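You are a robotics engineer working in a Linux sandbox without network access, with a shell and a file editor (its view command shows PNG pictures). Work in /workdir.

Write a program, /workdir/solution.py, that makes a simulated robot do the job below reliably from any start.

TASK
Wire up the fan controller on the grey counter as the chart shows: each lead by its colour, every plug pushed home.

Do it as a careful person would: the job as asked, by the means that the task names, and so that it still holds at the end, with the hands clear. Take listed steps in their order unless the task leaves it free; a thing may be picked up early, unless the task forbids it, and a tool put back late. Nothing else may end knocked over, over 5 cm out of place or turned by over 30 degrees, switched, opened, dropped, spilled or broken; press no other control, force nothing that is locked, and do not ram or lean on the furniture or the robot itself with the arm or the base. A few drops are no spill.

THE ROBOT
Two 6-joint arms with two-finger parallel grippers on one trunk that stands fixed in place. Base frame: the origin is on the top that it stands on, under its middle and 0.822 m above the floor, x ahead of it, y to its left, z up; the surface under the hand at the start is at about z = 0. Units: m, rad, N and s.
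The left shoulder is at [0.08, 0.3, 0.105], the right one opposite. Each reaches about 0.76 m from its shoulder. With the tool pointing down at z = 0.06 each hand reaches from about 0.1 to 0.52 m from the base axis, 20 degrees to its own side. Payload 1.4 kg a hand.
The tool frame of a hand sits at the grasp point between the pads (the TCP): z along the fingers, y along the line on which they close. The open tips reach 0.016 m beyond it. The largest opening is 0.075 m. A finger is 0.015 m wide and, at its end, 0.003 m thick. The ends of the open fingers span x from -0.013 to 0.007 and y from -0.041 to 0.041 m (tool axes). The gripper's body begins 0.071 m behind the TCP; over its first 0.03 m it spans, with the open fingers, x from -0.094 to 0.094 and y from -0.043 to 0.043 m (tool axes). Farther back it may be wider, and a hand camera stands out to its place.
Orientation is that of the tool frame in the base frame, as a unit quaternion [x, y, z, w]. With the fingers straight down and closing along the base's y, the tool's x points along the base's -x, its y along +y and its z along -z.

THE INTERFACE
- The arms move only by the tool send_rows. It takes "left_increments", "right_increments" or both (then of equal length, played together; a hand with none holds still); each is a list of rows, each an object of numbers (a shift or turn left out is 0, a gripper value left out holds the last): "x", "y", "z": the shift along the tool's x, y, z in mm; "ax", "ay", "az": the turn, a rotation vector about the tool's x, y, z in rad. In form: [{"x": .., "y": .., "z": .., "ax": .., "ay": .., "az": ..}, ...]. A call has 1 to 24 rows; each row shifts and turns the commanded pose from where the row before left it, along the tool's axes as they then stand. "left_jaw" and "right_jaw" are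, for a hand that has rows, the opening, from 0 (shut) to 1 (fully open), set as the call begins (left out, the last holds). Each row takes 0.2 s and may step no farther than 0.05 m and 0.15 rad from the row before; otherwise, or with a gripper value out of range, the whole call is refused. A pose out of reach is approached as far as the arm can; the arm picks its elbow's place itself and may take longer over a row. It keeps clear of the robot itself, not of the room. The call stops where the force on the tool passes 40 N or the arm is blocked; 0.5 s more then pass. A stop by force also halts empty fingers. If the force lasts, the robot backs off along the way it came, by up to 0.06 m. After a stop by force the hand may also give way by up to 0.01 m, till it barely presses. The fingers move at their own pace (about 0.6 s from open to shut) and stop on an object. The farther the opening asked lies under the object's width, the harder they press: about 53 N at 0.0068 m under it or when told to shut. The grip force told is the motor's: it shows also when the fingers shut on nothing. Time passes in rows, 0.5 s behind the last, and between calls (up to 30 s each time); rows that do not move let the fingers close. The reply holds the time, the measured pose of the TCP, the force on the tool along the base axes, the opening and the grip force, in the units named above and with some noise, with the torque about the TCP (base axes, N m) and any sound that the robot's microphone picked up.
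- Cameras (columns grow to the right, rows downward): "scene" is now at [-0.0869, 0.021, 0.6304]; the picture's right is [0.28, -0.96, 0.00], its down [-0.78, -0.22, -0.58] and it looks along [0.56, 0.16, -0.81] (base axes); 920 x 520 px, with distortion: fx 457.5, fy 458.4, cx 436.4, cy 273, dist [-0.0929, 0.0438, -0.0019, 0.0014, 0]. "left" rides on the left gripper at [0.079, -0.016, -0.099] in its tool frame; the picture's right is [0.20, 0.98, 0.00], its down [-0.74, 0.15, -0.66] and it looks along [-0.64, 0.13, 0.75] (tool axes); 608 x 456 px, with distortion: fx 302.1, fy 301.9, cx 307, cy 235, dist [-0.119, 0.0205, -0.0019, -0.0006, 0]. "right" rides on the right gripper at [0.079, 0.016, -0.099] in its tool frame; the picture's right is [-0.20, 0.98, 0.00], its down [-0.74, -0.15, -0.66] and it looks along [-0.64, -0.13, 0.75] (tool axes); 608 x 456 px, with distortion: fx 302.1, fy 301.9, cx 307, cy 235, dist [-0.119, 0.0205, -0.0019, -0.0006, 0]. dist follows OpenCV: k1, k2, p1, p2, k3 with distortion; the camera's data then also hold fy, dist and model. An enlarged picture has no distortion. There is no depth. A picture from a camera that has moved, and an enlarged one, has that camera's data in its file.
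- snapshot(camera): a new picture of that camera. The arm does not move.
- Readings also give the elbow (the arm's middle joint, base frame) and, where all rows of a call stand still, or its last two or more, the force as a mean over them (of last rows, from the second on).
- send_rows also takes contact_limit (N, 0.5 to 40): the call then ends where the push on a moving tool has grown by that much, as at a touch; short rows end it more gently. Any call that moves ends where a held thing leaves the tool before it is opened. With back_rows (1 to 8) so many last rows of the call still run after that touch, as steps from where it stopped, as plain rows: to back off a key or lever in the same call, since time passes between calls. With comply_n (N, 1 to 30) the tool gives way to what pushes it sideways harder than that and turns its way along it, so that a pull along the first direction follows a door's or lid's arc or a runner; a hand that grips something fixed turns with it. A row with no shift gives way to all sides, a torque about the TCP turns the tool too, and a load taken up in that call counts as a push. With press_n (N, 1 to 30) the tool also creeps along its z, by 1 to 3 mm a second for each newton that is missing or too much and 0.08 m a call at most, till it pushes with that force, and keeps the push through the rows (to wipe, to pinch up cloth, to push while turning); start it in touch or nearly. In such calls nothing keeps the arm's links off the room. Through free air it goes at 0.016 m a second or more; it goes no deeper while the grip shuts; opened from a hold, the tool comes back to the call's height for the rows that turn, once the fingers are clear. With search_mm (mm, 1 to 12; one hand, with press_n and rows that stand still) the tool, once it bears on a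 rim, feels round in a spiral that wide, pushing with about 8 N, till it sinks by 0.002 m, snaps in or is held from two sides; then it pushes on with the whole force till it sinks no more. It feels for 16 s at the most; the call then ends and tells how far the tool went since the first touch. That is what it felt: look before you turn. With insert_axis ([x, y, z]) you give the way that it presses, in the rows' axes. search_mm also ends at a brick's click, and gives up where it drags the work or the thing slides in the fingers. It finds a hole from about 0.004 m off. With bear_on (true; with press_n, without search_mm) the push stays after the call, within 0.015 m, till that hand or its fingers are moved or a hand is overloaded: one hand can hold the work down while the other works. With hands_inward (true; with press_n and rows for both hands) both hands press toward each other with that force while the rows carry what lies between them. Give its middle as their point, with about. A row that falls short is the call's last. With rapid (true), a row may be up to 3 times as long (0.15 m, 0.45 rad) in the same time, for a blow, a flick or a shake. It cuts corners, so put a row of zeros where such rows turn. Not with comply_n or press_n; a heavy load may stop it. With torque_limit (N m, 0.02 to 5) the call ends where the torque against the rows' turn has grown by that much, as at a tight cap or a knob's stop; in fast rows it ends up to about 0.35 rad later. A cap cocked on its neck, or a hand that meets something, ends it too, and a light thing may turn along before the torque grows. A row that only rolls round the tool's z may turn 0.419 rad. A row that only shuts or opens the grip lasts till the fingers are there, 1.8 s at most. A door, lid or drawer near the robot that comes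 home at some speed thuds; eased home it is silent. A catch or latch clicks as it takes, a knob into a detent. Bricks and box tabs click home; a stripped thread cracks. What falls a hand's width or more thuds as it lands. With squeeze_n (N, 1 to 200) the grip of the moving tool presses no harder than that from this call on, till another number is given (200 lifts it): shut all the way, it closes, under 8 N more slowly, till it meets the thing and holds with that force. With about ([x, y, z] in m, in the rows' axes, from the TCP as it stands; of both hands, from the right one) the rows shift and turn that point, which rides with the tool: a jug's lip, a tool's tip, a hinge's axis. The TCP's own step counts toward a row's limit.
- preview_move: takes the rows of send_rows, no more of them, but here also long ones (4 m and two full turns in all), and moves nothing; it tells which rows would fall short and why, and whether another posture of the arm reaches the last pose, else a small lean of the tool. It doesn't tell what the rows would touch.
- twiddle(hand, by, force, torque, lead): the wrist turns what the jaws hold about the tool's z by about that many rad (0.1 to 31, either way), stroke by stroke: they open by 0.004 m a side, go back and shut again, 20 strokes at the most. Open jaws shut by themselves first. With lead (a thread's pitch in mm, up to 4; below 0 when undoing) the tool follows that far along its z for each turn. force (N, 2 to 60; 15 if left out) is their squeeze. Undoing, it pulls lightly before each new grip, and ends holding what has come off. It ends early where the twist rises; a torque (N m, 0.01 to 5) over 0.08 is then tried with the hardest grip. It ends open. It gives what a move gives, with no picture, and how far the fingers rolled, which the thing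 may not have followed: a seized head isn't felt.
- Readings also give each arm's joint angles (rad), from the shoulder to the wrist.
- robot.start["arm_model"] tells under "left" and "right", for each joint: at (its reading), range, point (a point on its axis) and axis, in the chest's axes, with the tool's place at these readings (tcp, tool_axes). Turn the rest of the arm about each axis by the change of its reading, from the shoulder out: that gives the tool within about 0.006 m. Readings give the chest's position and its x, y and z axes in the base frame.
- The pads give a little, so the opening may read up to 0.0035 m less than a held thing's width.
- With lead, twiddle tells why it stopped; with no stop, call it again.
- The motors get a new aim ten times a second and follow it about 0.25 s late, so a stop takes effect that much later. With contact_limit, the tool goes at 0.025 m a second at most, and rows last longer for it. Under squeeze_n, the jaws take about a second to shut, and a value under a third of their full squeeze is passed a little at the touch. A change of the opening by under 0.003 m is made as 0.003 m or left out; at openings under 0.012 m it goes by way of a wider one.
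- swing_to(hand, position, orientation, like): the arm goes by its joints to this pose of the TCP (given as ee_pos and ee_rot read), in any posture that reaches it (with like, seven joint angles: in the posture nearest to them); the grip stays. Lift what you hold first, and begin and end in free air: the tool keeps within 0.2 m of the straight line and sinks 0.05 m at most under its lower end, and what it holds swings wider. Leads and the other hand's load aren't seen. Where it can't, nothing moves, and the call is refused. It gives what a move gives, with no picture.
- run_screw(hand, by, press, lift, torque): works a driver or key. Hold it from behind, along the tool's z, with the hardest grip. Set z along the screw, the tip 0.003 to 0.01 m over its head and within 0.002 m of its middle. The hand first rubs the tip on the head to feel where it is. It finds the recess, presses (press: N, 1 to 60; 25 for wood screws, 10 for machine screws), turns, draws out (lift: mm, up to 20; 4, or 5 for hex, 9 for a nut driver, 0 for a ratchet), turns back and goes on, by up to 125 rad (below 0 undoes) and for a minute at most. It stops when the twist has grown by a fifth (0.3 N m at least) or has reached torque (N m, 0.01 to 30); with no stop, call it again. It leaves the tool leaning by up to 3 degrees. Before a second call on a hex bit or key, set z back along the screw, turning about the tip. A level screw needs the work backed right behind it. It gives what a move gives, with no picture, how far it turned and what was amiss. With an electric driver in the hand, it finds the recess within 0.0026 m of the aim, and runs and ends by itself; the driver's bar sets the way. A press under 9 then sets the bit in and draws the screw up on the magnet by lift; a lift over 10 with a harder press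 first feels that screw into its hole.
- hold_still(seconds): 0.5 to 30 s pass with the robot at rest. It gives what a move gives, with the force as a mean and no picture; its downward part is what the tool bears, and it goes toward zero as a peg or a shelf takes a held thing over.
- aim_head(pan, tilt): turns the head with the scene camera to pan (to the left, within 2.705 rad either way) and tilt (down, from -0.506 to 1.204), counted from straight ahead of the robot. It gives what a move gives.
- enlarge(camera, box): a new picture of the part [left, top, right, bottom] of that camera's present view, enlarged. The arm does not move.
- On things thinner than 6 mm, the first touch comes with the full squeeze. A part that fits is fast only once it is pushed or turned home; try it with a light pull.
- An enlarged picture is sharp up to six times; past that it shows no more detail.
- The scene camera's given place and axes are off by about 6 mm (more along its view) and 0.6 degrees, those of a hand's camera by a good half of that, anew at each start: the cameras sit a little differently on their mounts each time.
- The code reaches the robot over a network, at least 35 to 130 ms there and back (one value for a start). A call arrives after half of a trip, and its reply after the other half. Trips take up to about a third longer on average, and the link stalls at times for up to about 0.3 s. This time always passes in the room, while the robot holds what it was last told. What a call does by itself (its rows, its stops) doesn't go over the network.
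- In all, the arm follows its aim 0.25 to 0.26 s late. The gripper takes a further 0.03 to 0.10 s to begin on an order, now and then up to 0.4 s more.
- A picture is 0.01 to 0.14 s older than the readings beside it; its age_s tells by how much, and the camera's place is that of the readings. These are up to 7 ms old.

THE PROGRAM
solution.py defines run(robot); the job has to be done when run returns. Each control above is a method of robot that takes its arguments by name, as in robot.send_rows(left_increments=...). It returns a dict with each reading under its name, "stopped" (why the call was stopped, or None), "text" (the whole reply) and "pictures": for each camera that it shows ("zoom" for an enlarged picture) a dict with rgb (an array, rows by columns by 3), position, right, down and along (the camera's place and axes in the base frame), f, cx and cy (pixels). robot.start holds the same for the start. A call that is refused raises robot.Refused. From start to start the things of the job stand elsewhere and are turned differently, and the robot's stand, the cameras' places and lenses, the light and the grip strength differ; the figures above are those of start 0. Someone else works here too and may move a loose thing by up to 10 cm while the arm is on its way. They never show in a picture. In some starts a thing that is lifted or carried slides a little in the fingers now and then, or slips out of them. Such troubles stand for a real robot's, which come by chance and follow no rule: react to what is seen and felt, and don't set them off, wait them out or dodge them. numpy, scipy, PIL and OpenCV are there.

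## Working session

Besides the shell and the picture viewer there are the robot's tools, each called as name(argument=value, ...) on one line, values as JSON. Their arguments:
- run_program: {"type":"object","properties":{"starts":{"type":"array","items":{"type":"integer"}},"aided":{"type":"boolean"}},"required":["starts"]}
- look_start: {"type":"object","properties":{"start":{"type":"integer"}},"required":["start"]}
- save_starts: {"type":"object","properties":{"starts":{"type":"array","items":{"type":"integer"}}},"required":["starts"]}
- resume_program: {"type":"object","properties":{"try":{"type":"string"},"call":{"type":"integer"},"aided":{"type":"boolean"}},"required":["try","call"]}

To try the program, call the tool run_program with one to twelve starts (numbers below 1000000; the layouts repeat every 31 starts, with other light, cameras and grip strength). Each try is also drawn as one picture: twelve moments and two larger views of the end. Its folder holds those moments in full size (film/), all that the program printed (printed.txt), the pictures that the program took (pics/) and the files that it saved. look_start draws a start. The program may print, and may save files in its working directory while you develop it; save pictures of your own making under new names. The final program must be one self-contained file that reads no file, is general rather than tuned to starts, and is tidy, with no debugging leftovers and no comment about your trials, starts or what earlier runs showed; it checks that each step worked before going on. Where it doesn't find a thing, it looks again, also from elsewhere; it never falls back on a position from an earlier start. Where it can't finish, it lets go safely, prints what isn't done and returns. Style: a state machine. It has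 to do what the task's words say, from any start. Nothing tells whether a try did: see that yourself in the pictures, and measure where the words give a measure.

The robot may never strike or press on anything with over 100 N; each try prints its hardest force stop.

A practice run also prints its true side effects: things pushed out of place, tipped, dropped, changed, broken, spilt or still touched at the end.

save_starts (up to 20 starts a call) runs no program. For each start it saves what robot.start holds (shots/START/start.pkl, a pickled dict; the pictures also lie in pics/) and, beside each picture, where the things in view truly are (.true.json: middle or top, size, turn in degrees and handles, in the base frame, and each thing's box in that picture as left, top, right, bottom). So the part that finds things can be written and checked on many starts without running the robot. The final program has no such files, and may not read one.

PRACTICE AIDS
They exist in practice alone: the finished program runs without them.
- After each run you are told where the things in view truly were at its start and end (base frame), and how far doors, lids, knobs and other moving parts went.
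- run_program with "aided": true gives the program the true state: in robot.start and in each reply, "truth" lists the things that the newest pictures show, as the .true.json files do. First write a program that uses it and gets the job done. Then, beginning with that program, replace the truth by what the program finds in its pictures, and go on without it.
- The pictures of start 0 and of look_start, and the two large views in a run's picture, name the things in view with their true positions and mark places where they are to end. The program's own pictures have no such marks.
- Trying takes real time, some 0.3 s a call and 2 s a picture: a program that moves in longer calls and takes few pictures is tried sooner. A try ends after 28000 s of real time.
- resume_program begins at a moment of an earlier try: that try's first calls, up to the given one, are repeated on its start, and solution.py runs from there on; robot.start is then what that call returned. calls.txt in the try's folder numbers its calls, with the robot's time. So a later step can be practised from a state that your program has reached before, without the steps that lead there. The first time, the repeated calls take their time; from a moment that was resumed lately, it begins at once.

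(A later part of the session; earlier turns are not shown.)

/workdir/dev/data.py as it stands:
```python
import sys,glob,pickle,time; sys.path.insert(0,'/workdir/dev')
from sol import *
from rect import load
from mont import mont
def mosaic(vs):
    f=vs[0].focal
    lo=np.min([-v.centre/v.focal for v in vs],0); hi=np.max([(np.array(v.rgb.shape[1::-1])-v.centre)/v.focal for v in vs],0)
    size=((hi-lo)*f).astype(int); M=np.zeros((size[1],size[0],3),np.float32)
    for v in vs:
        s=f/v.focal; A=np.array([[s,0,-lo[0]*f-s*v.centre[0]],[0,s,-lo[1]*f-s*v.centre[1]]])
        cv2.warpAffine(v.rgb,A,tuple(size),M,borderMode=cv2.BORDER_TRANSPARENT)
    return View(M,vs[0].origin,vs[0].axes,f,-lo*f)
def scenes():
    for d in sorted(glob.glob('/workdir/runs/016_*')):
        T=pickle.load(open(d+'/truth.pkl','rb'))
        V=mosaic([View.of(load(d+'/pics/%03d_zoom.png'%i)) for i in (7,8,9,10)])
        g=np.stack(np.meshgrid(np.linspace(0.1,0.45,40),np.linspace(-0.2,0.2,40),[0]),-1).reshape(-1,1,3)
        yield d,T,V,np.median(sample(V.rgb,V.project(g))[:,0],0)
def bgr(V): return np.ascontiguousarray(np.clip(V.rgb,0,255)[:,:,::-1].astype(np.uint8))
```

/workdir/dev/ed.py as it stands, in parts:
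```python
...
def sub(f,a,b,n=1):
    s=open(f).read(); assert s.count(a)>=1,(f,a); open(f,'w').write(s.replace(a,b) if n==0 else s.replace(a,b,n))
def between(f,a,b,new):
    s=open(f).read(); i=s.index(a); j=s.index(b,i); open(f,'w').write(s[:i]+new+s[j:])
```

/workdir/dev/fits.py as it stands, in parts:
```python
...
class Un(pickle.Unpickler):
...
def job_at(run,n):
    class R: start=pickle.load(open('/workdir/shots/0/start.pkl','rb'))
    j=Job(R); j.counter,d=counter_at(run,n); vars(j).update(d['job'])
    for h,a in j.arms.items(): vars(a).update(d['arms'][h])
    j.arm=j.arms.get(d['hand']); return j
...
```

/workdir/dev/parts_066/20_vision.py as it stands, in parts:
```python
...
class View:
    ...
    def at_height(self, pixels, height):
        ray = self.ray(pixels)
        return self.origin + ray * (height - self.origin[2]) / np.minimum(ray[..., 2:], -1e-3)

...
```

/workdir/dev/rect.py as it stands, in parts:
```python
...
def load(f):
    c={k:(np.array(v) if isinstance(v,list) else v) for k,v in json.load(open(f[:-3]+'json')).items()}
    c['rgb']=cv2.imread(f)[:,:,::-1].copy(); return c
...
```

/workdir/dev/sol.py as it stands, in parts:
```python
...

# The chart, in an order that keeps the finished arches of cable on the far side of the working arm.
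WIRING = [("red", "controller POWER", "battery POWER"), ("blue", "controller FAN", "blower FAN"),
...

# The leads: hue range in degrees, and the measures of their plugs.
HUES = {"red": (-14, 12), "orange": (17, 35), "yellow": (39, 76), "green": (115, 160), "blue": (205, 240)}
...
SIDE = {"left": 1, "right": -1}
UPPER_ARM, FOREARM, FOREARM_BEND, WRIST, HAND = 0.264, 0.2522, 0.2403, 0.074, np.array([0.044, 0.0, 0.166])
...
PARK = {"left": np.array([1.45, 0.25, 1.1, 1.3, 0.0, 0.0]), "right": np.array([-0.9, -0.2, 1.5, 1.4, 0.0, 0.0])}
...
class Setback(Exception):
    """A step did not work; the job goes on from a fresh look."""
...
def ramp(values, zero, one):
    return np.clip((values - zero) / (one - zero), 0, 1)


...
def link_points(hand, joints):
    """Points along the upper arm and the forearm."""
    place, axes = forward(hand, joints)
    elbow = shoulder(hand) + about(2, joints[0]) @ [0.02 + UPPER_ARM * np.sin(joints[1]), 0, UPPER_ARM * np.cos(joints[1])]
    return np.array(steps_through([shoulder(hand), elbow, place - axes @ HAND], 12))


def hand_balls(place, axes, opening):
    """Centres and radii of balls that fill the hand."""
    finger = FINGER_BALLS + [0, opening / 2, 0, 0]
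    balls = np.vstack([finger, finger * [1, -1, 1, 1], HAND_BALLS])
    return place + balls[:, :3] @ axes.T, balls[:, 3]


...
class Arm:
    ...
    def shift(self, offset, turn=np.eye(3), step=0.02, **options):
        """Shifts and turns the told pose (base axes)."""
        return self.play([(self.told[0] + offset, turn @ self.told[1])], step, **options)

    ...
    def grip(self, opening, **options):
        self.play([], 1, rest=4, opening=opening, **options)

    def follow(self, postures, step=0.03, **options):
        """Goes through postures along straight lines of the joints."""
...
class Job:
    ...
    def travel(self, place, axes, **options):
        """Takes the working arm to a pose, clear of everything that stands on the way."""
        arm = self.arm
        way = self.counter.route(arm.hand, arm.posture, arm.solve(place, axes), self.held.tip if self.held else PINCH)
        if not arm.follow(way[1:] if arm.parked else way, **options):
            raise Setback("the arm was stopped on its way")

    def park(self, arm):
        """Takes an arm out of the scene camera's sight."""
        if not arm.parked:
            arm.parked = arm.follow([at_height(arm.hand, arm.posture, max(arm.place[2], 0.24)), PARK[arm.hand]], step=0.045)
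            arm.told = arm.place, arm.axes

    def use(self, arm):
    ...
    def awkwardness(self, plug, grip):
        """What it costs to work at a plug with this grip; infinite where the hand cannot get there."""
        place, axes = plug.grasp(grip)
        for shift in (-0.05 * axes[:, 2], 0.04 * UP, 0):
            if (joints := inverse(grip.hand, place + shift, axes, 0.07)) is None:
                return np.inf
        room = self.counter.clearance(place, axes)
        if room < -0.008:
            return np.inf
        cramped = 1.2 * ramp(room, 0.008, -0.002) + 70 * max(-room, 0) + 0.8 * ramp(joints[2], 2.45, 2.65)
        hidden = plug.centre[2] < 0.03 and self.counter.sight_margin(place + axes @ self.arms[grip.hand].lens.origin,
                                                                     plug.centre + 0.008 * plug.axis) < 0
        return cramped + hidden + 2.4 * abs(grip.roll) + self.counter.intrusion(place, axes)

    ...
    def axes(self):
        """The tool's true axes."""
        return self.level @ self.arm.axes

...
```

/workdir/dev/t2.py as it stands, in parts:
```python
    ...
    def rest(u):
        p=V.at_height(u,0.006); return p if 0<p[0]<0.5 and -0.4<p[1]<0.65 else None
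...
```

```bash
cd /workdir && cat > /tmp/q40.py <<'E'
import sys; sys.path.insert(0,'/workdir/dev')
from fits import *
import os
ns=sorted(int(f[:-4]) for f in os.listdir('/workdir/runs/066_start135/st') if f[0]!='v')
print([n for n in ns if 1340<n<1360])
for n in [n for n in ns if 1343<n<1360]:
    j=job_at('066_start135',n); a=j.arms['left']
    c,r=hand_balls(a.place,a.axes,0.02); L=link_points('right',PARK['right'])
    d=norm(c[:,None]-L,axis=2)-r[:,None]; i,k=np.unravel_index(d.argmin(),d.shape)
    Lo=link_points('left',a.joints); d2=norm(Lo[:,None]-L,axis=2)
    print(n,a.place,a.axes[:,2],a.axes[:,0],'hand-link',d.min(),c[i],L[k],'link-link',d2.min(), j.arms['right'].place)
print(j.plan.grip, j.plan.rest.centre, j.plan.rest.heading)
E
python /tmp/q40.py; cat > /tmp/q41.py <<'E'
import sys; sys.path.insert(0,'/workdir/dev')
from fits import *
import os
res=[]
for run in sorted(os.listdir('/workdir/runs')):
    if not run.startswith(('065','066')): continue
    for f in os.listdir(f'/workdir/runs/{run}/st'):
        if f[0]=='v': continue
        d=Un(open(f'/workdir/runs/{run}/st/{f}','rb')).load()
        for h,o in (('left','right'),('right','left')):
            a=d['arms'][h]
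            c,r=hand_balls(a['place'],a['axes'],0.02); L=link_points(o,PARK[o])
            res.append(((norm(c[:,None]-L,axis=2)-r[:,None]).min(),run,f,h,a['place'].round(3)))
res.sort(key=lambda r:r[0])
seen=set()
for r in res[:400]:
    if (r[1],r[3]) not in seen or r[1]!='066_start135':
        seen.add((r[1],r[3])); print(r)
    if len(seen)>10: break
E
python /tmp/q41.py | head -20
```

```text
[1344, 1346, 1348, 1353, 1355, 1357]
1344 [0.39 0.34 0.06] [ 0.06 -0.49 -0.87] [ 0.08 -0.86  0.5 ] hand-link 0.6673110904556216 [0.38 0.31 0.2 ] [ 0.05 -0.29  0.23] link-link 0.597180454713169 [ 0.21 -0.49  0.25]
1346 [ 0.21 -0.14  0.11] [ 0.48  0.07 -0.88] [0.87 0.12 0.48] hand-link 0.08863086500642409 [ 0.08 -0.16  0.25] [ 0.05 -0.29  0.26] link-link 0.13305910857341452 [ 0.21 -0.49  0.25]
1348 [ 0.21 -0.15  0.15] [ 0.49 -0.07 -0.87] [0.87 0.16 0.47] hand-link 0.09689854323887559 [ 0.08 -0.15  0.28] [ 0.04 -0.28  0.3 ] link-link 0.13867163970795962 [ 0.21 -0.49  0.25]
1353 [ 0.21 -0.16  0.17] [ 0.49 -0.11 -0.86] [0.87 0.18 0.47] hand-link 0.09826565882958813 [ 0.1  -0.18  0.21] [ 0.05 -0.29  0.21] link-link 0.1431053676871565 [ 0.21 -0.49  0.25]
1355 [ 0.21 -0.16  0.17] [ 0.49 -0.12 -0.87] [0.87 0.18 0.46] hand-link 0.09832593922222384 [ 0.1  -0.18  0.22] [ 0.05 -0.29  0.21] link-link 0.14320884452937688 [ 0.21 -0.49  0.25]
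1357 [ 0.21 -0.16  0.17] [ 0.49 -0.12 -0.87] [0.87 0.18 0.46] hand-link 0.09832593922222384 [ 0.1  -0.18  0.22] [ 0.05 -0.29  0.21] link-link 0.14320884452937688 [ 0.21 -0.49  0.25]
Grip(hand='left', tilt=np.float64(0.5235987755982988), roll=0, flipped=True) [ 0.2  -0.17  0.01] 3.141592653589793
(np.float64(0.06309907026937484), '066_start137', '115.pkl', 'left', array([ 0.1 , -0.17,  0.07]))
(np.float64(0.08863086500642409), '066_start135', '1346.pkl', 'left', array([ 0.21, -0.14,  0.11]))
(np.float64(0.09538177852211949), '065_start124', '432.pkl', 'left', array([ 0.15, -0.15,  0.06]))
(np.float64(0.09790554263164974), '066_start132', '115.pkl', 'left', array([ 0.11, -0.11,  0.06]))
(np.float64(0.10719686143682082), '066_start129', '1589.pkl', 'left', array([ 0.11, -0.15,  0.07]))
(np.float64(0.10922959830840952), '066_start137', '863.pkl', 'right', array([0.19, 0.16, 0.07]))
(np.float64(0.11687470515324032), '066_start137', '482.pkl', 'left', array([ 0.17, -0.13,  0.08]))
(np.float64(0.12532016191294015), '066_start137', '484.pkl', 'left', array([ 0.17, -0.12,  0.12]))
(np.float64(0.12532915822839652), '065_start124', '447.pkl', 'left', array([ 0.12, -0.11,  0.07]))
(np.float64(0.1277862977365985), '065_start113', '1007.pkl', 'left', array([ 0.2 , -0.06,  0.07]))
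(np.float64(0.12801903629716938), '066_start129', '979.pkl', 'right', array([0.21, 0.12, 0.07]))
(np.float64(0.12840026932045426), '066_start146', '339.pkl', 'right', array([0.1 , 0.16, 0.07]))
(np.float64(0.12916118372296548), '066_start132', '615.pkl', 'right', array([0.09, 0.14, 0.07]))
(np.float64(0.13058220410784338), '066_start137', '710.pkl', 'left', array([ 0.18, -0.13,  0.06]))
(np.float64(0.13083776477280543), '066_start132', '514.pkl', 'left', array([ 0.2 , -0.22,  0.06]))
(np.float64(0.13261021885643726), '066_start149', '1526.pkl', 'left', array([ 0.26, -0.11,  0.06]))
```

```bash
cd /workdir && sed -i "s/res.append(((norm(c\[:,None\]-L,axis=2)-r\[:,None\]).min(),/res.append((norm(link_points(h,a['joints'])[:,None]-L,axis=2).min().round(3),(norm(c[:,None]-L,axis=2)-r[:,None]).min().round(3),/; s/(r\[1\],r\[3\]) not in seen or r\[1\]/(r[2],r[4]) not in seen or r[2]/; s/seen.add((r\[1\],r\[3\]))/seen.add((r[2],r[4]))/" /tmp/q41.py; python /tmp/q41.py | head -14
```

```text
(np.float64(0.133), np.float64(0.089), '066_start135', '1346.pkl', 'left', array([ 0.21, -0.14,  0.11]))
(np.float64(0.142), np.float64(0.098), '066_start132', '115.pkl', 'left', array([ 0.11, -0.11,  0.06]))
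(np.float64(0.167), np.float64(0.095), '065_start124', '432.pkl', 'left', array([ 0.15, -0.15,  0.06]))
(np.float64(0.174), np.float64(0.128), '065_start113', '1007.pkl', 'left', array([ 0.2 , -0.06,  0.07]))
(np.float64(0.175), np.float64(0.117), '066_start137', '482.pkl', 'left', array([ 0.17, -0.13,  0.08]))
(np.float64(0.178), np.float64(0.133), '066_start149', '1526.pkl', 'left', array([ 0.26, -0.11,  0.06]))
(np.float64(0.18), np.float64(0.137), '065_start124', '111.pkl', 'left', array([ 0.12, -0.07,  0.06]))
(np.float64(0.184), np.float64(0.142), '066_start149', '1823.pkl', 'right', array([0.27, 0.12, 0.1 ]))
(np.float64(0.185), np.float64(0.138), '066_start146', '122.pkl', 'left', array([ 0.22, -0.06,  0.07]))
(np.float64(0.186), np.float64(0.125), '066_start137', '484.pkl', 'left', array([ 0.17, -0.12,  0.12]))
(np.float64(0.192), np.float64(0.109), '066_start137', '863.pkl', 'right', array([0.19, 0.16, 0.07]))
(np.float64(0.194), np.float64(0.125), '065_start124', '447.pkl', 'left', array([ 0.12, -0.11,  0.07]))
(np.float64(0.199), np.float64(0.155), '066_start139', '1307.pkl', 'left', array([ 0.18, -0.04,  0.06]))
(np.float64(0.199), np.float64(0.145), '066_start141', '469.pkl', 'left', array([ 0.17, -0.09,  0.05]))
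```

```bash
cd /workdir && python - <<'E'
import sys; sys.path.insert(0,'dev')
from ed import *
between(H,'# The chart, in an order','# The leads: hue','''# The chart, in an order that takes the upper leads first and keeps finished arches of cable behind the working arm.
WIRING = [("red", "controller POWER", "battery POWER"), ("blue", "controller FAN", "blower FAN"),
          ("white", "controller ALARM", "buzzer ALARM"), ("orange", "battery LIGHT", "grill LIGHT"),
          ("green", "controller MEAT", "hub MEAT"), ("yellow", "controller PIT", "hub PIT")]

''')
sub(J,'''        if not arm.follow(way[1:] if arm.parked else way, **options):
            raise Setback("the arm was stopped on its way")

    def park(self, arm):
        """Takes an arm out of the scene camera's sight."""
        if not arm.parked:
            arm.parked = arm.follow([at_height(arm.hand, arm.posture, max(arm.place[2], 0.24)), PARK[arm.hand]], step=0.045)
            arm.told = arm.place, arm.axes
''','''        if not arm.follow(way[1:] if arm.parked else way, **options) and (arm.stopped or norm(arm.place - place) > 0.02):
            raise Setback("the arm was stopped on its way")

    def park(self, arm):
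        """Takes an arm out of the scene camera's sight; where it falls short, it first backs toward its own side."""
        for count in range(3):
            if arm.parked:
                return
            if count and not arm.stopped:
                arm.shift(np.array([0, 0.04 * SIDE[arm.hand], 0.01]))
            arm.parked = arm.follow([at_height(arm.hand, arm.posture, max(arm.place[2], 0.24)), PARK[arm.hand]], step=0.045)
            arm.told = arm.place, arm.axes
''')
sub(J,'''        cramped = 1.2 * ramp(room, 0.008, -0.002) + 70 * max(-room, 0) + 0.8 * ramp(joints[2], 2.45, 2.65)
''','''        other = min(SIDE, key=grip.hand.__eq__)
        passing = norm(link_points(other, PARK[other]) - (place - axes @ HAND), axis=1).min()
        cramped = (1.2 * ramp(room, 0.008, -0.002) + 70 * max(-room, 0) + 0.8 * ramp(joints[2], 2.45, 2.65)
                   + 2 * ramp(passing, 0.17, 0.13))
''')
sub(J,'other = min(SIDE, key=grip.hand.__eq__)','other = "left" if grip.hand == "right" else "right"')
E
sh dev/build.sh; cat dev/full.py; cat dev/build.sh; cat dev/parts/20_vision.py
```

```text
import sys; sys.path.insert(0,'/workdir/dev')
import dbg,sol
def run(robot): dbg.main(robot,shots=('release',),stop=lambda j,n:sum(j.attempts.values())>=45 and n=='survey')
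#!/bin/bash
cd /workdir; cat dev/parts/*.py > dev/sol.py


# --------------------------------------------------------------------------- pictures

class View:
    """A picture with its pinhole camera."""

    def __init__(self, rgb, origin, axes, focal, centre):
        self.rgb, self.origin, self.axes = rgb, np.array(origin, float), np.array(axes, float)
        self.focal, self.centre = float(focal), np.array(centre, float)

    @classmethod
    def of(cls, picture):
        return cls(np.asarray(picture["rgb"], np.float32), picture["position"],
                   [picture["right"], picture["down"], picture["along"]],
                   picture["f"], (picture["cx"], picture["cy"]))

    def project(self, points):
        local = (np.asarray(points, float) - self.origin) @ self.axes.T
        return self.centre + self.focal * local[..., :2] / np.maximum(local[..., 2:], 1e-3)

    def ray(self, pixels):
        flat = (np.asarray(pixels, float) - self.centre) / self.focal
        return unit(flat @ self.axes[:2] + self.axes[2])

    def at_height(self, pixels, height):
        ray = self.ray(pixels)
        return self.origin + ray * (height - self.origin[2]) / np.minimum(ray[..., 2:], -1e-3)

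    def scale(self, point):
        """Pixels to a metre at this point."""
        return self.focal / max((point - self.origin) @ self.axes[2], 0.02)

    def shows(self, points, border=0):
        pixels = self.project(points)
        return np.all((pixels > border) & (pixels < np.array(self.rgb.shape[1::-1]) - border), axis=-1)

    def around(self, point, half):
        """The part of the picture within half pixels of a point."""
        left, top = corner = np.maximum(self.project(point).astype(int) - half, 0)
        return View(self.rgb[top:top + 2 * half, left:left + 2 * half], self.origin, self.axes, self.focal,
                    self.centre - corner)

    def colour_map(self, colour, grey, shaded=False):
        """How much each pixel looks like that lead (0 to 1); grey is the counter's colour in this camera.

        Where white may be shaded, every grey counts as 1 and what is brighter than its surroundings as 2.
        """
        rgb = np.minimum(cv2.GaussianBlur(self.rgb, (0, 0), 0.7) / grey, 255 / grey.max()).astype(np.float32)
        hue, saturation, value = cv2.split(cv2.cvtColor(rgb, cv2.COLOR_RGB2HSV))
        if colour == "white":
            if shaded:
                return (ramp(value, 0.15, 0.3) * ramp(saturation, 0.45, 0.3)
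                        * (1 + ramp(value / np.median(value), 1.15, 1.45)))
            brightness = rgb.mean(axis=2)
            sheen = np.maximum(cv2.medianBlur(np.minimum(80 * brightness, 255).astype(np.uint8), 71) / np.float32(80), 1)
            return ramp(brightness / sheen, 1.13, 1.32) * ramp(saturation, 0.30, 0.20)
        low, high = HUES[colour]
        hue = (hue + 60) % 360 - 60
        return (ramp(hue, low - 3, low + 2) * ramp(hue, high + 3, high - 2)
                * ramp(saturation * np.maximum(value, 1), 0.2, 0.4) * ramp(value, 0.2, 0.4))

    def edge_map(self, floor=0.035):
        """Edge tensors (xx, xy, yy) that reach 1 on any clear edge, faint or strong."""
        image = cv2.GaussianBlur(np.sqrt(self.rgb + 10), (0, 0), 1.2)
        dx, dy = (cv2.Sobel(image, cv2.CV_32F, i, 1 - i, scale=0.125) for i in (1, 0))
        tensor = np.dstack([(a * b).mean(axis=2) for a, b in ((dx, dx), (dx, dy), (dy, dy))])
        strongest = cv2.dilate(tensor[..., 0] + tensor[..., 2], np.ones((7, 7), np.uint8))
        return tensor / (strongest + floor ** 2)[..., None]


def stitch(views):
    """One view from several overlapping enlargements of the same camera, brought to the first one's exposure."""
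    focal = views[0].focal
    low = np.min([-view.centre / view.focal for view in views], axis=0)
    high = np.max([(np.array(view.rgb.shape[1::-1]) - view.centre) / view.focal for view in views], axis=0)
    width, height = ((high - low) * focal).astype(int)
    rgb = np.zeros((height, width, 3), np.float32)
    for view in views:
        scale = focal / view.focal
        placing = np.column_stack([scale * np.eye(2), -low * focal - scale * view.centre])
        part = cv2.warpAffine(view.rgb + 1, placing, (width, height), borderValue=(np.nan,) * 3)
        inside = np.isfinite(part[..., 0])
        shared = inside & (rgb[..., 0] > 0)
        rgb[inside] = part[inside] * (np.median(rgb[shared] / part[shared], axis=0) if shared.any() else 1)
    return View(rgb, views[0].origin, views[0].axes, focal, -low * focal)


def sample(image, pixels):
    """The image's values at any array of pixels."""
    count = pixels.size // 2
    rows = np.zeros((-(-count // 1024), 1024, 2), np.float32)
    rows.reshape(-1, 2)[:count] = pixels.reshape(-1, 2)
    values = cv2.remap(image, rows, None, cv2.INTER_LINEAR).reshape(-1, *image.shape[2:])
    return values[:count].reshape(pixels.shape[:-1] + image.shape[2:])


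def widen(edges, sigma):
    """An edge map whose edges are felt from farther off; crowded ones count no more than one."""
    tensor = cv2.GaussianBlur(edges, (0, 0), sigma) * np.float32(np.hypot(1, sigma / 1.2))
    return tensor / np.maximum(tensor[..., :1] + tensor[..., 2:], 1)


def edge_support(edges, starts, ends, count):
    """Mean edge strength along image segments, counting only edges that run along them."""
    steps = (np.arange(count)[:, None] + 0.5) / count
    tensor = sample(edges, starts[..., None, :] + (ends - starts)[..., None, :] * steps).mean(axis=-2)
    dx, dy = np.moveaxis(unit(ends - starts), -1, 0)
    return tensor[..., 0] * dy * dy - 2 * tensor[..., 1] * dx * dy + tensor[..., 2] * dx * dx


def climb(score, start, spread, rounds=10, count=160):
    """Cross-entropy search for the parameters with the highest score."""
    random = np.random.default_rng(1)
    best = mean = np.array(start, float)
    spread = np.array(spread, float)
    shape, top = np.eye(len(mean)), -np.inf
    for _ in range(rounds):
        steps = random.standard_normal((count, len(mean))) @ np.linalg.cholesky(shape).T
        trials = np.vstack([best, mean, mean + steps * spread])
        scores = score(trials)
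        order = np.argsort(-scores)[:count // 7]
        best, top = trials[order[0]], scores[order[0]]
        offsets = (trials[order] - mean) / spread
        shape = 0.25 * shape + 0.75 * offsets.T @ offsets / len(order) + 1e-10 * np.eye(len(mean))
        mean = trials[order].mean(axis=0)
    return best, top


# --------------------------------------------------------------------------- plugs in pictures

def facing_frame(view, centres, axes):
    """Unit vectors across a plug: one sideways in the picture, one toward the camera."""
    side = unit(np.cross(axes, view.origin - centres))
    return side, np.cross(side, axes)


def outline_score(view, mask, centres, axes, gap):
    """How well plug bodies (axes point to the pin) fill a colour map, with gap metres of play."""
    side, toward = facing_frame(view, centres, axes)
    slant = np.sum(axes * unit(view.origin - centres), axis=1)[:, None]
    stretch = 1 / np.sqrt(np.maximum(1 - slant ** 2, 0.15))
    along, cap = np.linspace(-1, 1, 6) * (BODY / 2 - 0.002), np.array([-0.7, 0, 0.7])

    def colour(lengthwise, across, depth=0.0):
        lengthwise, across, depth = (np.broadcast_to(part, np.broadcast(lengthwise, across, depth, slant).shape)
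                                     for part in (lengthwise, across, depth))
        points = (centres[:, None] + lengthwise[..., None] * axes[:, None]
                  + across[..., None] * side[:, None] + depth[..., None] * toward[:, None])
        return sample(mask, view.project(points)).mean(axis=1)

    def end(sign, shift):
        bulge = -sign * np.sign(slant) * np.sqrt(1 - cap ** 2) * RADIUS
        return sign * (BODY / 2 + shift * stretch), cap * RADIUS, bulge

    flanks = [colour(along, sign * (RADIUS - gap)) - colour(along, sign * (RADIUS + gap)) for sign in (1, -1)]
    front = colour(*end(1, -gap)) - colour(*end(1, gap))
    shoulders = colour(*end(-1, -gap)) - sum(colour(-BODY / 2 - (gap + 0.002) * stretch, sign * (RADIUS + 0.0003))
                                             for sign in (1, -1)) / 2
    tail = colour(-BODY / 2 - np.array([0.004, 0.008, 0.012, 0.016]), 0.0)
    nose = colour(BODY / 2 + RADIUS * abs(slant) * stretch + np.array([0.004, 0.008]), 0.0)
    return (1.5 * sum(flanks) + 1.5 * front + shoulders + 1.5 * tail + colour(along, 0.0) - 0.7 * nose) / 8


def find_plugs(view, mask, resting_place, depth_doubt=0.002):
    """All plug-shaped parts of a colour map, best first, as (score, centre, axis).

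    resting_place(pixel) tells where a plug seen at that pixel would lie.
    """
    thickness = cv2.distanceTransform((mask > 0.4).astype(np.uint8), cv2.DIST_L2, 5)
    smooth = cv2.GaussianBlur(thickness, (0, 0), 1.5)
    rows, columns = np.nonzero((smooth >= cv2.dilate(smooth, np.ones((5, 5), np.uint8))) & (thickness > 2))
    seeds = []
    for index in np.argsort(-thickness[rows, columns]):
        place = resting_place(np.array([columns[index], rows[index]]))
        if place is None or not 0.0022 < thickness[rows[index], columns[index]] / view.scale(place) < 0.011:
            continue
        if len(seeds) < 120 and all(norm(place - other) > 0.009 for other in seeds):
            seeds.append(place)
    heading, rise, shift = (grid.ravel() for grid in np.meshgrid(
        np.radians(np.arange(0, 360, 10)), [0, -0.6, -1.1], np.linspace(-0.009, 0.009, 7)))
    found = []
    for seed in seeds:
        axes = direction(heading, rise)
        centres = seed + shift[:, None] * axes
        scores = outline_score(view, mask, centres, axes, 0.002) + 0.05 * rise
        best = scores.argmax()
        if scores[best] < 0.4:
            continue
        basis = np.vstack([view.axes[:2], unit(seed - view.origin)])

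        def score(trials, gap):
            return (outline_score(view, mask, centres[best] + trials[:, :3] @ basis, direction(*trials[:, 3:].T), gap)
                    - 0.01 * (trials[:, 2] / depth_doubt) ** 2 - 0.08 * abs(trials[:, 4]))

        pose = [0, 0, 0, heading[best], rise[best]]
        pose, _ = climb(lambda t: score(t, 0.0014), pose, [0.002, 0.002, depth_doubt, 0.12, 0.2], 6, 100)
        value = score(pose[None], 0.0018)[0]
        pose, _ = climb(lambda t: score(t, 0.0007), pose, [0.0007, 0.0007, depth_doubt / 2, 0.04, 0.1], 6, 100)
        found.append((value, centres[best] + pose[:3] @ basis, direction(*pose[3:])))
    found.sort(key=lambda plug: -plug[0])
    distinct = []
    for plug in found:
        if all(norm(view.project(plug[1]) - view.project(other[1])) > 0.0095 * view.scale(plug[1])
               for other in distinct):
            distinct.append(plug)
    return distinct


def find_cable(view, mask, middle, reach):
    """Straight pieces of cable round a point, taken to lie on the counter, as (centre, axis); the clearest first."""
    steps = np.arange(-reach, reach, 0.0015)
    points = lattice(middle[0] + steps, middle[1] + steps, [CABLE_RADIUS])
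    points = points[sample(mask, view.project(points)) > 0.6]
    if not len(points):
        return []
    axes = direction(np.radians(np.arange(0, 180, 12)))
    lines = points[:, None, None] + np.linspace(-0.011, 0.011, 7)[:, None] * axes[:, None]
    core, left, right = (sample(mask, view.project(lines + aside * np.cross(UP, axes)[:, None])).mean(axis=2)
                         for aside in (0, 0.0045, -0.0045))
    scores, pieces = core - (left + right) / 2, []
    for index in np.argsort(-scores.max(axis=1)):
        if scores[index].max() > 0.65 and all(norm(points[index] - centre) > 0.012 for centre, _ in pieces):
            pieces.append((points[index], axes[scores[index].argmax()]))
    return pieces


def fit_hand_camera(views):
    """Where a hand camera truly sits (tool frame), from the edges of the open fingers; also the fit's score."""
    edges = sum(view.edge_map() for view in views) / len(views)
    lines = np.concatenate([FINGER_EDGES, FINGER_EDGES * [1, -1, 1]])

    def score(shifts, edges):
        ends = views[0].project(lines - shifts[:, None, None, :])
        return edge_support(edges, ends[:, :, 0], ends[:, :, 1], 12).mean(axis=1)

    grid = lattice(*[np.linspace(-0.012, 0.012, 21)] * 3)
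    fits = [climb(lambda shifts: score(shifts, edges), shift, [0.0007] * 3, 6, 80)
            for shift in grid[np.argsort(-score(grid, widen(edges, 3)))[:8]]]
    shift, value = max(fits, key=lambda fit: fit[1])
    return views[0].origin + shift, value


def ridge_points(view, fronts, axes, rolls, behind):
    """The picture's points of a plug's four nearest ridges, at these distances behind its front."""
    side, toward = facing_frame(view, fronts, axes)
    turns = (wrap(6 * rolls[:, None]) / 6 + np.arange(4) * np.pi / 3)[..., None]
    corners = fronts[:, None] + CORNER_RADIUS * (np.cos(turns) * side[:, None] + np.sin(turns) * toward[:, None])
    return [view.project(corners - length * axes[:, None]) for length in behind]


def line_support(edges, corners, count):
    """Mean edge strength along lines through corners."""
    return np.average(edge_support(edges, corners[:, :-1], corners[:, 1:], count), axis=1,
                      weights=norm(np.diff(corners, axis=1), axis=-1) + 1e-6)


def plug_edges(view, edges, colour, fronts, axes, rolls, bare):
    """How well a plug's sides (so far as they are bare), ridges, ends, pin and boot lie on edges, and none on its faces."""
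    front, near, farther, middle, back = ridge_points(view, fronts, axes, rolls, (0, 0.002, 0.0035, bare * BODY, BODY))
    sideways = facing_frame(view, fronts, axes)[0][:, None] * [[1], [-1]]
    root, tip, heel, tail = (view.project((fronts + along * axes)[:, None] + radius * sideways) for along, radius in (
        (0.3 * PIN_LENGTH[colour], PIN_RADIUS[colour]), (PIN_LENGTH[colour] - 0.002, PIN_RADIUS[colour]), *BOOT))

    def lengthwise(starts, ends):
        return edge_support(edges, starts, ends, 10).mean(axis=1)

    def crosswise(corners):
        return line_support(edges, corners, 6)

    return (2 * lengthwise(front[:, ::3], middle[:, ::3]) + 1.5 * lengthwise(front[:, 1:3], back[:, 1:3])
            + lengthwise(root, tip) + 2.5 * crosswise(front) + bare * (1.8 * crosswise(back) + lengthwise(heel, tail))
            - 1.2 * np.maximum(crosswise(near), crosswise(farther))) / (7 + 2.8 * bare)


def plug_ends(view, edges, colour, fronts, axes, rolls):
    """How well the pin's tapered tip and the body's chamfered rear lie on edges; they tell the foreshortening."""
    side, toward = (vectors[:, None] for vectors in facing_frame(view, fronts, axes))
    slant = np.sum(axes * unit(fronts - view.origin), axis=1)[:, None]

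    def circle(along, radius, turns):
        offsets = along[..., None] * axes[:, None] + radius[..., None] * (
            np.cos(turns)[..., None] * side + np.sin(turns)[..., None] * toward)
        return view.project(fronts[:, None] + offsets)

    outward, length, radius = np.radians(np.linspace(15, 165, 7)), PIN_LENGTH[colour], PIN_RADIUS[colour]
    sideways, forward = np.cos(outward), np.sin(outward)
    on_end = TAPER * np.sqrt(1 - slant ** 2) * forward > (1 - TIP_SHARE) * radius * np.hypot(sideways, forward * slant)
    tip = circle(length - TAPER * ~on_end, radius * np.where(on_end, TIP_SHARE, 1), np.arctan2(forward * slant, sideways))
    turns = np.radians(np.linspace(55, 125, 7))
    hexagon = CORNER_RADIUS * np.cos(np.pi / 6) / np.cos((turns - rolls[:, None]) % (np.pi / 3) - np.pi / 6)
    rear = [circle(np.array(-BODY - cut), hexagon - cut, turns) for cut in (0, CHAMFER)]
    return 0.4 * line_support(edges, tip, 3) + 0.3 * sum(line_support(edges, line, 3) for line in rear)


def plug_likeness(view, edges, mask, colour, fronts, axes, rolls, bare, gap=0.0012):
    """How well a plug fits a close picture: its edges, its colour, and how sharply that ends at its sides and front."""
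    side, toward = facing_frame(view, fronts, axes)
    slant = np.sign(np.sum(axes * (view.origin - fronts), axis=1))[:, None]
    along, across = np.tile([0.15, 0.45, 0.75], 2) * bare * BODY, np.repeat([1, -1], 3)
    cap = np.array([-0.8, -0.55, 0.55, 0.8])

    def tint(lengthwise, sideways, depth):
        points = (fronts[:, None] + lengthwise[:, None] * axes[:, None]
                  + sideways[:, None] * side[:, None] + depth[..., None] * toward[:, None])
        return sample(mask, view.project(points)).mean(axis=1)

    bulge = -slant * np.sqrt(1 - cap ** 2) * RADIUS
    sides = tint(-along, across * (RADIUS - gap), 0 * along) - tint(-along, across * (RADIUS + gap), 0 * along)
    front = tint(0 * cap - gap, cap * RADIUS, bulge) - tint(0 * cap + gap, cap * RADIUS, bulge)
    face = tint(-np.array([gap, gap, *along[:3]]), np.array([-0.2, 0.2, 0, 0, 0]) * RADIUS, np.full(5, RADIUS))
    shape = plug_edges(view, edges, colour, fronts, axes, rolls, bare)
    return shape + 0.4 * np.clip((sides + front) / 2, shape, 1) + 0.4 * np.minimum(face - 1, 0)


def fit_loose_plug(view, mask, colour, centre, axis, reach, turn, depth_doubt):
    """Centre, axis and score of the plug that lies within reach of centre and within a turn of axis."""
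    edges, sight = view.edge_map(), unit(centre - view.origin)
    coarse, wide = (widen(edges, size * view.scale(centre)) for size in (0.001, 0.0005))

    def pose(trials):
        return centre + trials[:, :3] @ [[1, 0, 0], [0, 1, 0], sight], direction(*trials[:, 3:5].T)

    def likeness(trials, edges):
        centres, axes = pose(trials)
        return plug_likeness(view, edges, mask, colour, centres + BODY / 2 * axes, axes, trials[:, 5], 1)

    def score(trials, edges):
        return (likeness(trials, edges) - 0.02 * (trials[:, 2] / depth_doubt) ** 2 - 0.15 * abs(trials[:, 4])
                - 2 * norm(trials[:, :2], axis=1))

    span = np.arange(-reach, reach, 0.0017)
    grid = lattice(span, span, [0], bearing(axis) + np.arange(-turn, turn + 0.01, 0.15), [0, -0.6], [0.25])
    grid = grid[(norm(grid[:, :2], axis=1) < reach) & (sample(mask, view.project(pose(grid)[0])) > 0.3)]
    if not len(grid):
        return centre, axis, 0
    by_edges, by_outline = np.hstack([(score(part, coarse), outline_score(view, mask, *pose(part), 0.002))
                                      for part in np.array_split(grid, 1 + len(grid) // 4000)])
    fits = []
    for weight in (1, 0) * 4:
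        trial = grid[(by_edges + weight * by_outline).argmax()]
        by_edges[norm((grid - trial) * [1, 1, 0, 0.01, 0.006, 0], axis=1) < 0.004] = -9
        trial, _ = climb(lambda t: score(t, wide), trial, [0.001, 0.001, depth_doubt, 0.07, 0.2, 0.3], 8, 120)
        fits.append(climb(lambda t: score(t, edges), trial, [0.0003, 0.0003, depth_doubt / 3, 0.015, 0.07, 0.08], 8, 120))
        if fits[-1][1] > 0.85:
            break
    trial = max(fits, key=lambda fit: fit[1])[0][None]
    return *(part[0] for part in pose(trial)), likeness(trial, edges)[0]


def held_pose(trials):
    """Front face centre and axis (tool frame) of a plug in the fingers, from reach, offset, side, angle and slew."""
    reach, offset, side, angle, slew = trials.T[:5]
    axes = unit(np.stack([np.sin(angle), slew, np.cos(angle)], axis=-1))
    across = np.stack([np.cos(angle), 0 * angle, -np.sin(angle)], axis=-1)
    return PINCH + reach[:, None] * axes + offset[:, None] * across + side[:, None] * [0, 1, 0], axes


def foreshortened(view, pose, turns):
    """Poses of a held plug that are turned toward or away from the camera, with its front edge the same in the picture."""
    front, axis = held_pose(pose[None])
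    toward = facing_frame(view, front, axis)[1]
    cos, sin = np.cos(turns)[:, None], np.sin(turns)[:, None]
    axes = cos * axis + sin * toward
    x, y, z = (front + RADIUS * (toward - cos * toward + sin * axis) - PINCH).T
    angle, flat = np.arctan2(axes[:, 0], axes[:, 2]), norm(axes[:, ::2], axis=1)
    reach = (x * np.sin(angle) + z * np.cos(angle)) / flat
    return np.column_stack([reach, x * np.cos(angle) - z * np.sin(angle), y - reach * axes[:, 1], angle,
                            axes[:, 1] / flat, np.full(len(turns), pose[5])])


def fit_held_plug(view, mask, colour, usual, doubt):
    """Pose parameters of the plug in the fingers (view in the tool frame), and the fit's score."""
    edges = view.edge_map()
    wide = widen(edges, 3)

    def likeness(trials, edges):
        return plug_likeness(view, edges, mask, colour, *held_pose(trials), trials[:, 5], 0.4)

    def score(trials, edges):
        return (likeness(trials, edges) + 0.4 * plug_ends(view, edges, colour, *held_pose(trials), trials[:, 5])
                - 0.02 * (((trials - usual * [1, 1, 0, 1, 0, 0])[:, :5] / doubt) ** 2).sum(axis=1))

    def polish(pose):
        return climb(lambda t: score(t, edges), pose, [0.0003, 0.0005, 0.0002, 0.02, 0.008, 0.04], 10)

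    def refine(pose):
        return polish(climb(lambda t: score(t, wide), pose, [0.0012, 0.0015, 0.0006, min(doubt[3], 0.1), 0.02, 0.15], 8)[0])

    fits = [refine(usual)]
    if fits[0][1] < 0.85:
        trials = usual + np.random.default_rng(1).standard_normal((8000, 6)) * [*doubt * [1.3, 0.7, 0.7, 1, 0.7], 1]
        fits += [refine(trial) for trial in trials[np.argsort(-score(trials, widen(edges, 5)))[:2]]]
    trials = foreshortened(view, max(fits, key=lambda fit: fit[1])[0], np.radians(np.arange(-20, 20, 0.5)))
    scores = score(trials, edges)
    peaks = np.flatnonzero((scores >= np.roll(scores, 1)) & (scores >= np.roll(scores, -1)))
    fits += [polish(trials[peak]) for peak in peaks[np.argsort(-scores[peaks])[:3]]]
    pose = max(fits, key=lambda fit: fit[1])[0]
    return pose, likeness(pose[None], edges)[0]


# --------------------------------------------------------------------------- sockets in pictures

def ring_points(centres, leans, radius, count=48):
    turns = np.linspace(0, 2 * np.pi, count, endpoint=False)
    flat = np.stack([np.cos(turns), np.sin(turns)], axis=-1) * radius
    return centres[:, None] + np.concatenate([np.broadcast_to(flat, (len(centres), count, 2)),
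                                              -(leans @ flat.T)[..., None]], axis=-1)


def fit_ring(view, guess, radius, doubt, hidden, grey):
    """Centre and upward normal of the socket's ring near guess, and the share of its rim that was seen.

    doubt tells how far off the guess may be across the view, along it and in lean; hidden marks the held plug's pixels.
    """
    edges = view.edge_map(0.02) * ~hidden[..., None]
    smooth = cv2.GaussianBlur((view.rgb * grey.mean() / grey).astype(np.float32), (0, 0), 1.5) + 20
    pale, plain = np.log(smooth.min(axis=2)), ramp(smooth.min(axis=2) / smooth.max(axis=2), 0.55, 0.75)
    basis = np.vstack([view.axes[:2], unit(guess - view.origin)])
    reach, depth, lean = doubt

    def score(trials, edges, gap):
        centres, leans = guess + trials[:, :3] @ basis, trials[:, 3:]
        rim, inner, outer = (view.project(ring_points(centres, leans, radius + shift)) for shift in (0, -gap, gap))
        tangent = unit(np.roll(rim, -1, axis=1) - np.roll(rim, 1, axis=1))
        brighter = ramp(sample(pale, inner) - sample(pale, outer), 0, 0.05) * sample(plain, inner)
        seen = (edge_support(edges, rim - tangent, rim + tangent, 1) * (0.3 + 0.7 * brighter)).mean(axis=1)
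        return seen - 0.02 * ((trials[:, 2:] / [depth, lean, lean]) ** 2).sum(axis=1)

    span = np.arange(-reach, reach, 0.0007)
    grid = lattice(span, span, [-depth, 0, depth] if depth > 0.01 else [0], [0], [0])
    wide = widen(edges, 0.0006 * view.scale(guess))
    scores = np.concatenate([score(part, wide, 0.0015) for part in np.array_split(grid, 1 + len(grid) // 8000)])
    spread, fits = np.array([0.0005, 0.0005, depth / 2, lean / 2, lean / 2]), []
    for _ in range(3):
        pose = grid[scores.argmax()]
        scores[norm(grid[:, :2] - pose[:2], axis=1) < 0.004] = -1
        pose, _ = climb(lambda t: score(t, wide, 0.0012), pose, spread, 6, 120)
        fits.append(climb(lambda t: score(t, edges, 0.0008), pose, 0.4 * spread, 10, 120))
        if fits[-1][1] > 0.6:
            break
    pose, value = max(fits, key=lambda fit: fit[1])
    return guess + pose[:3] @ basis, unit(np.array([*pose[3:], 1])), value


def fit_panel(view):
    """Place of the controller's middle socket, the turn of the panel and the fit's score, from the scene picture."""
    step = 0.001
    xs, ys = np.arange(0.15, 0.72, step), np.arange(-0.45, 0.70, step)
    plane = np.stack(np.broadcast_arrays(xs[:, None], ys, TOP), axis=-1)
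    top_view = sample(view.rgb.min(axis=2), view.project(plane))
    radius = np.hypot(*np.mgrid[-13:14, -13:14]) * step
    ring = (ramp(radius, RING_RADIUS + 0.0007, RING_RADIUS - 0.0007) * ramp(radius, 0.001, 0.004)).astype(np.float32)
    likeness = np.maximum(np.pad(cv2.matchTemplate(top_view, ring, cv2.TM_CCOEFF_NORMED), 13), 0) ** 2
    layout = np.array(list(SOCKETS.values()))

    def score(trials, image):
        cos, sin = trials[:, 3:] * np.cos(trials[:, 2:3]), trials[:, 3:] * np.sin(trials[:, 2:3])
        x = trials[:, :1] + cos * layout[:, 0] - sin * layout[:, 1]
        y = trials[:, 1:2] + sin * layout[:, 0] + cos * layout[:, 1]
        return sample(image, np.stack([y - ys[0], x - xs[0]], axis=-1) / step).mean(axis=1)

    grid = lattice(np.arange(0.18, 0.48, 0.004), np.arange(-0.05, 0.40, 0.004), np.linspace(-0.2, 0.2, 21), [1])
    wide = cv2.GaussianBlur(cv2.dilate(likeness, np.ones((5, 5), np.uint8)), (0, 0), 2)
    scores = np.concatenate([score(part, wide) for part in np.array_split(grid, 10)])
    pose, _ = climb(lambda trials: score(trials, wide), grid[scores.argmax()], [0.002, 0.002, 0.01, 0.01], 6)
    pose, value = climb(lambda trials: score(trials, likeness), pose, [0.001, 0.001, 0.004, 0.004], 8)
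    return pose[:2], pose[2], value
```

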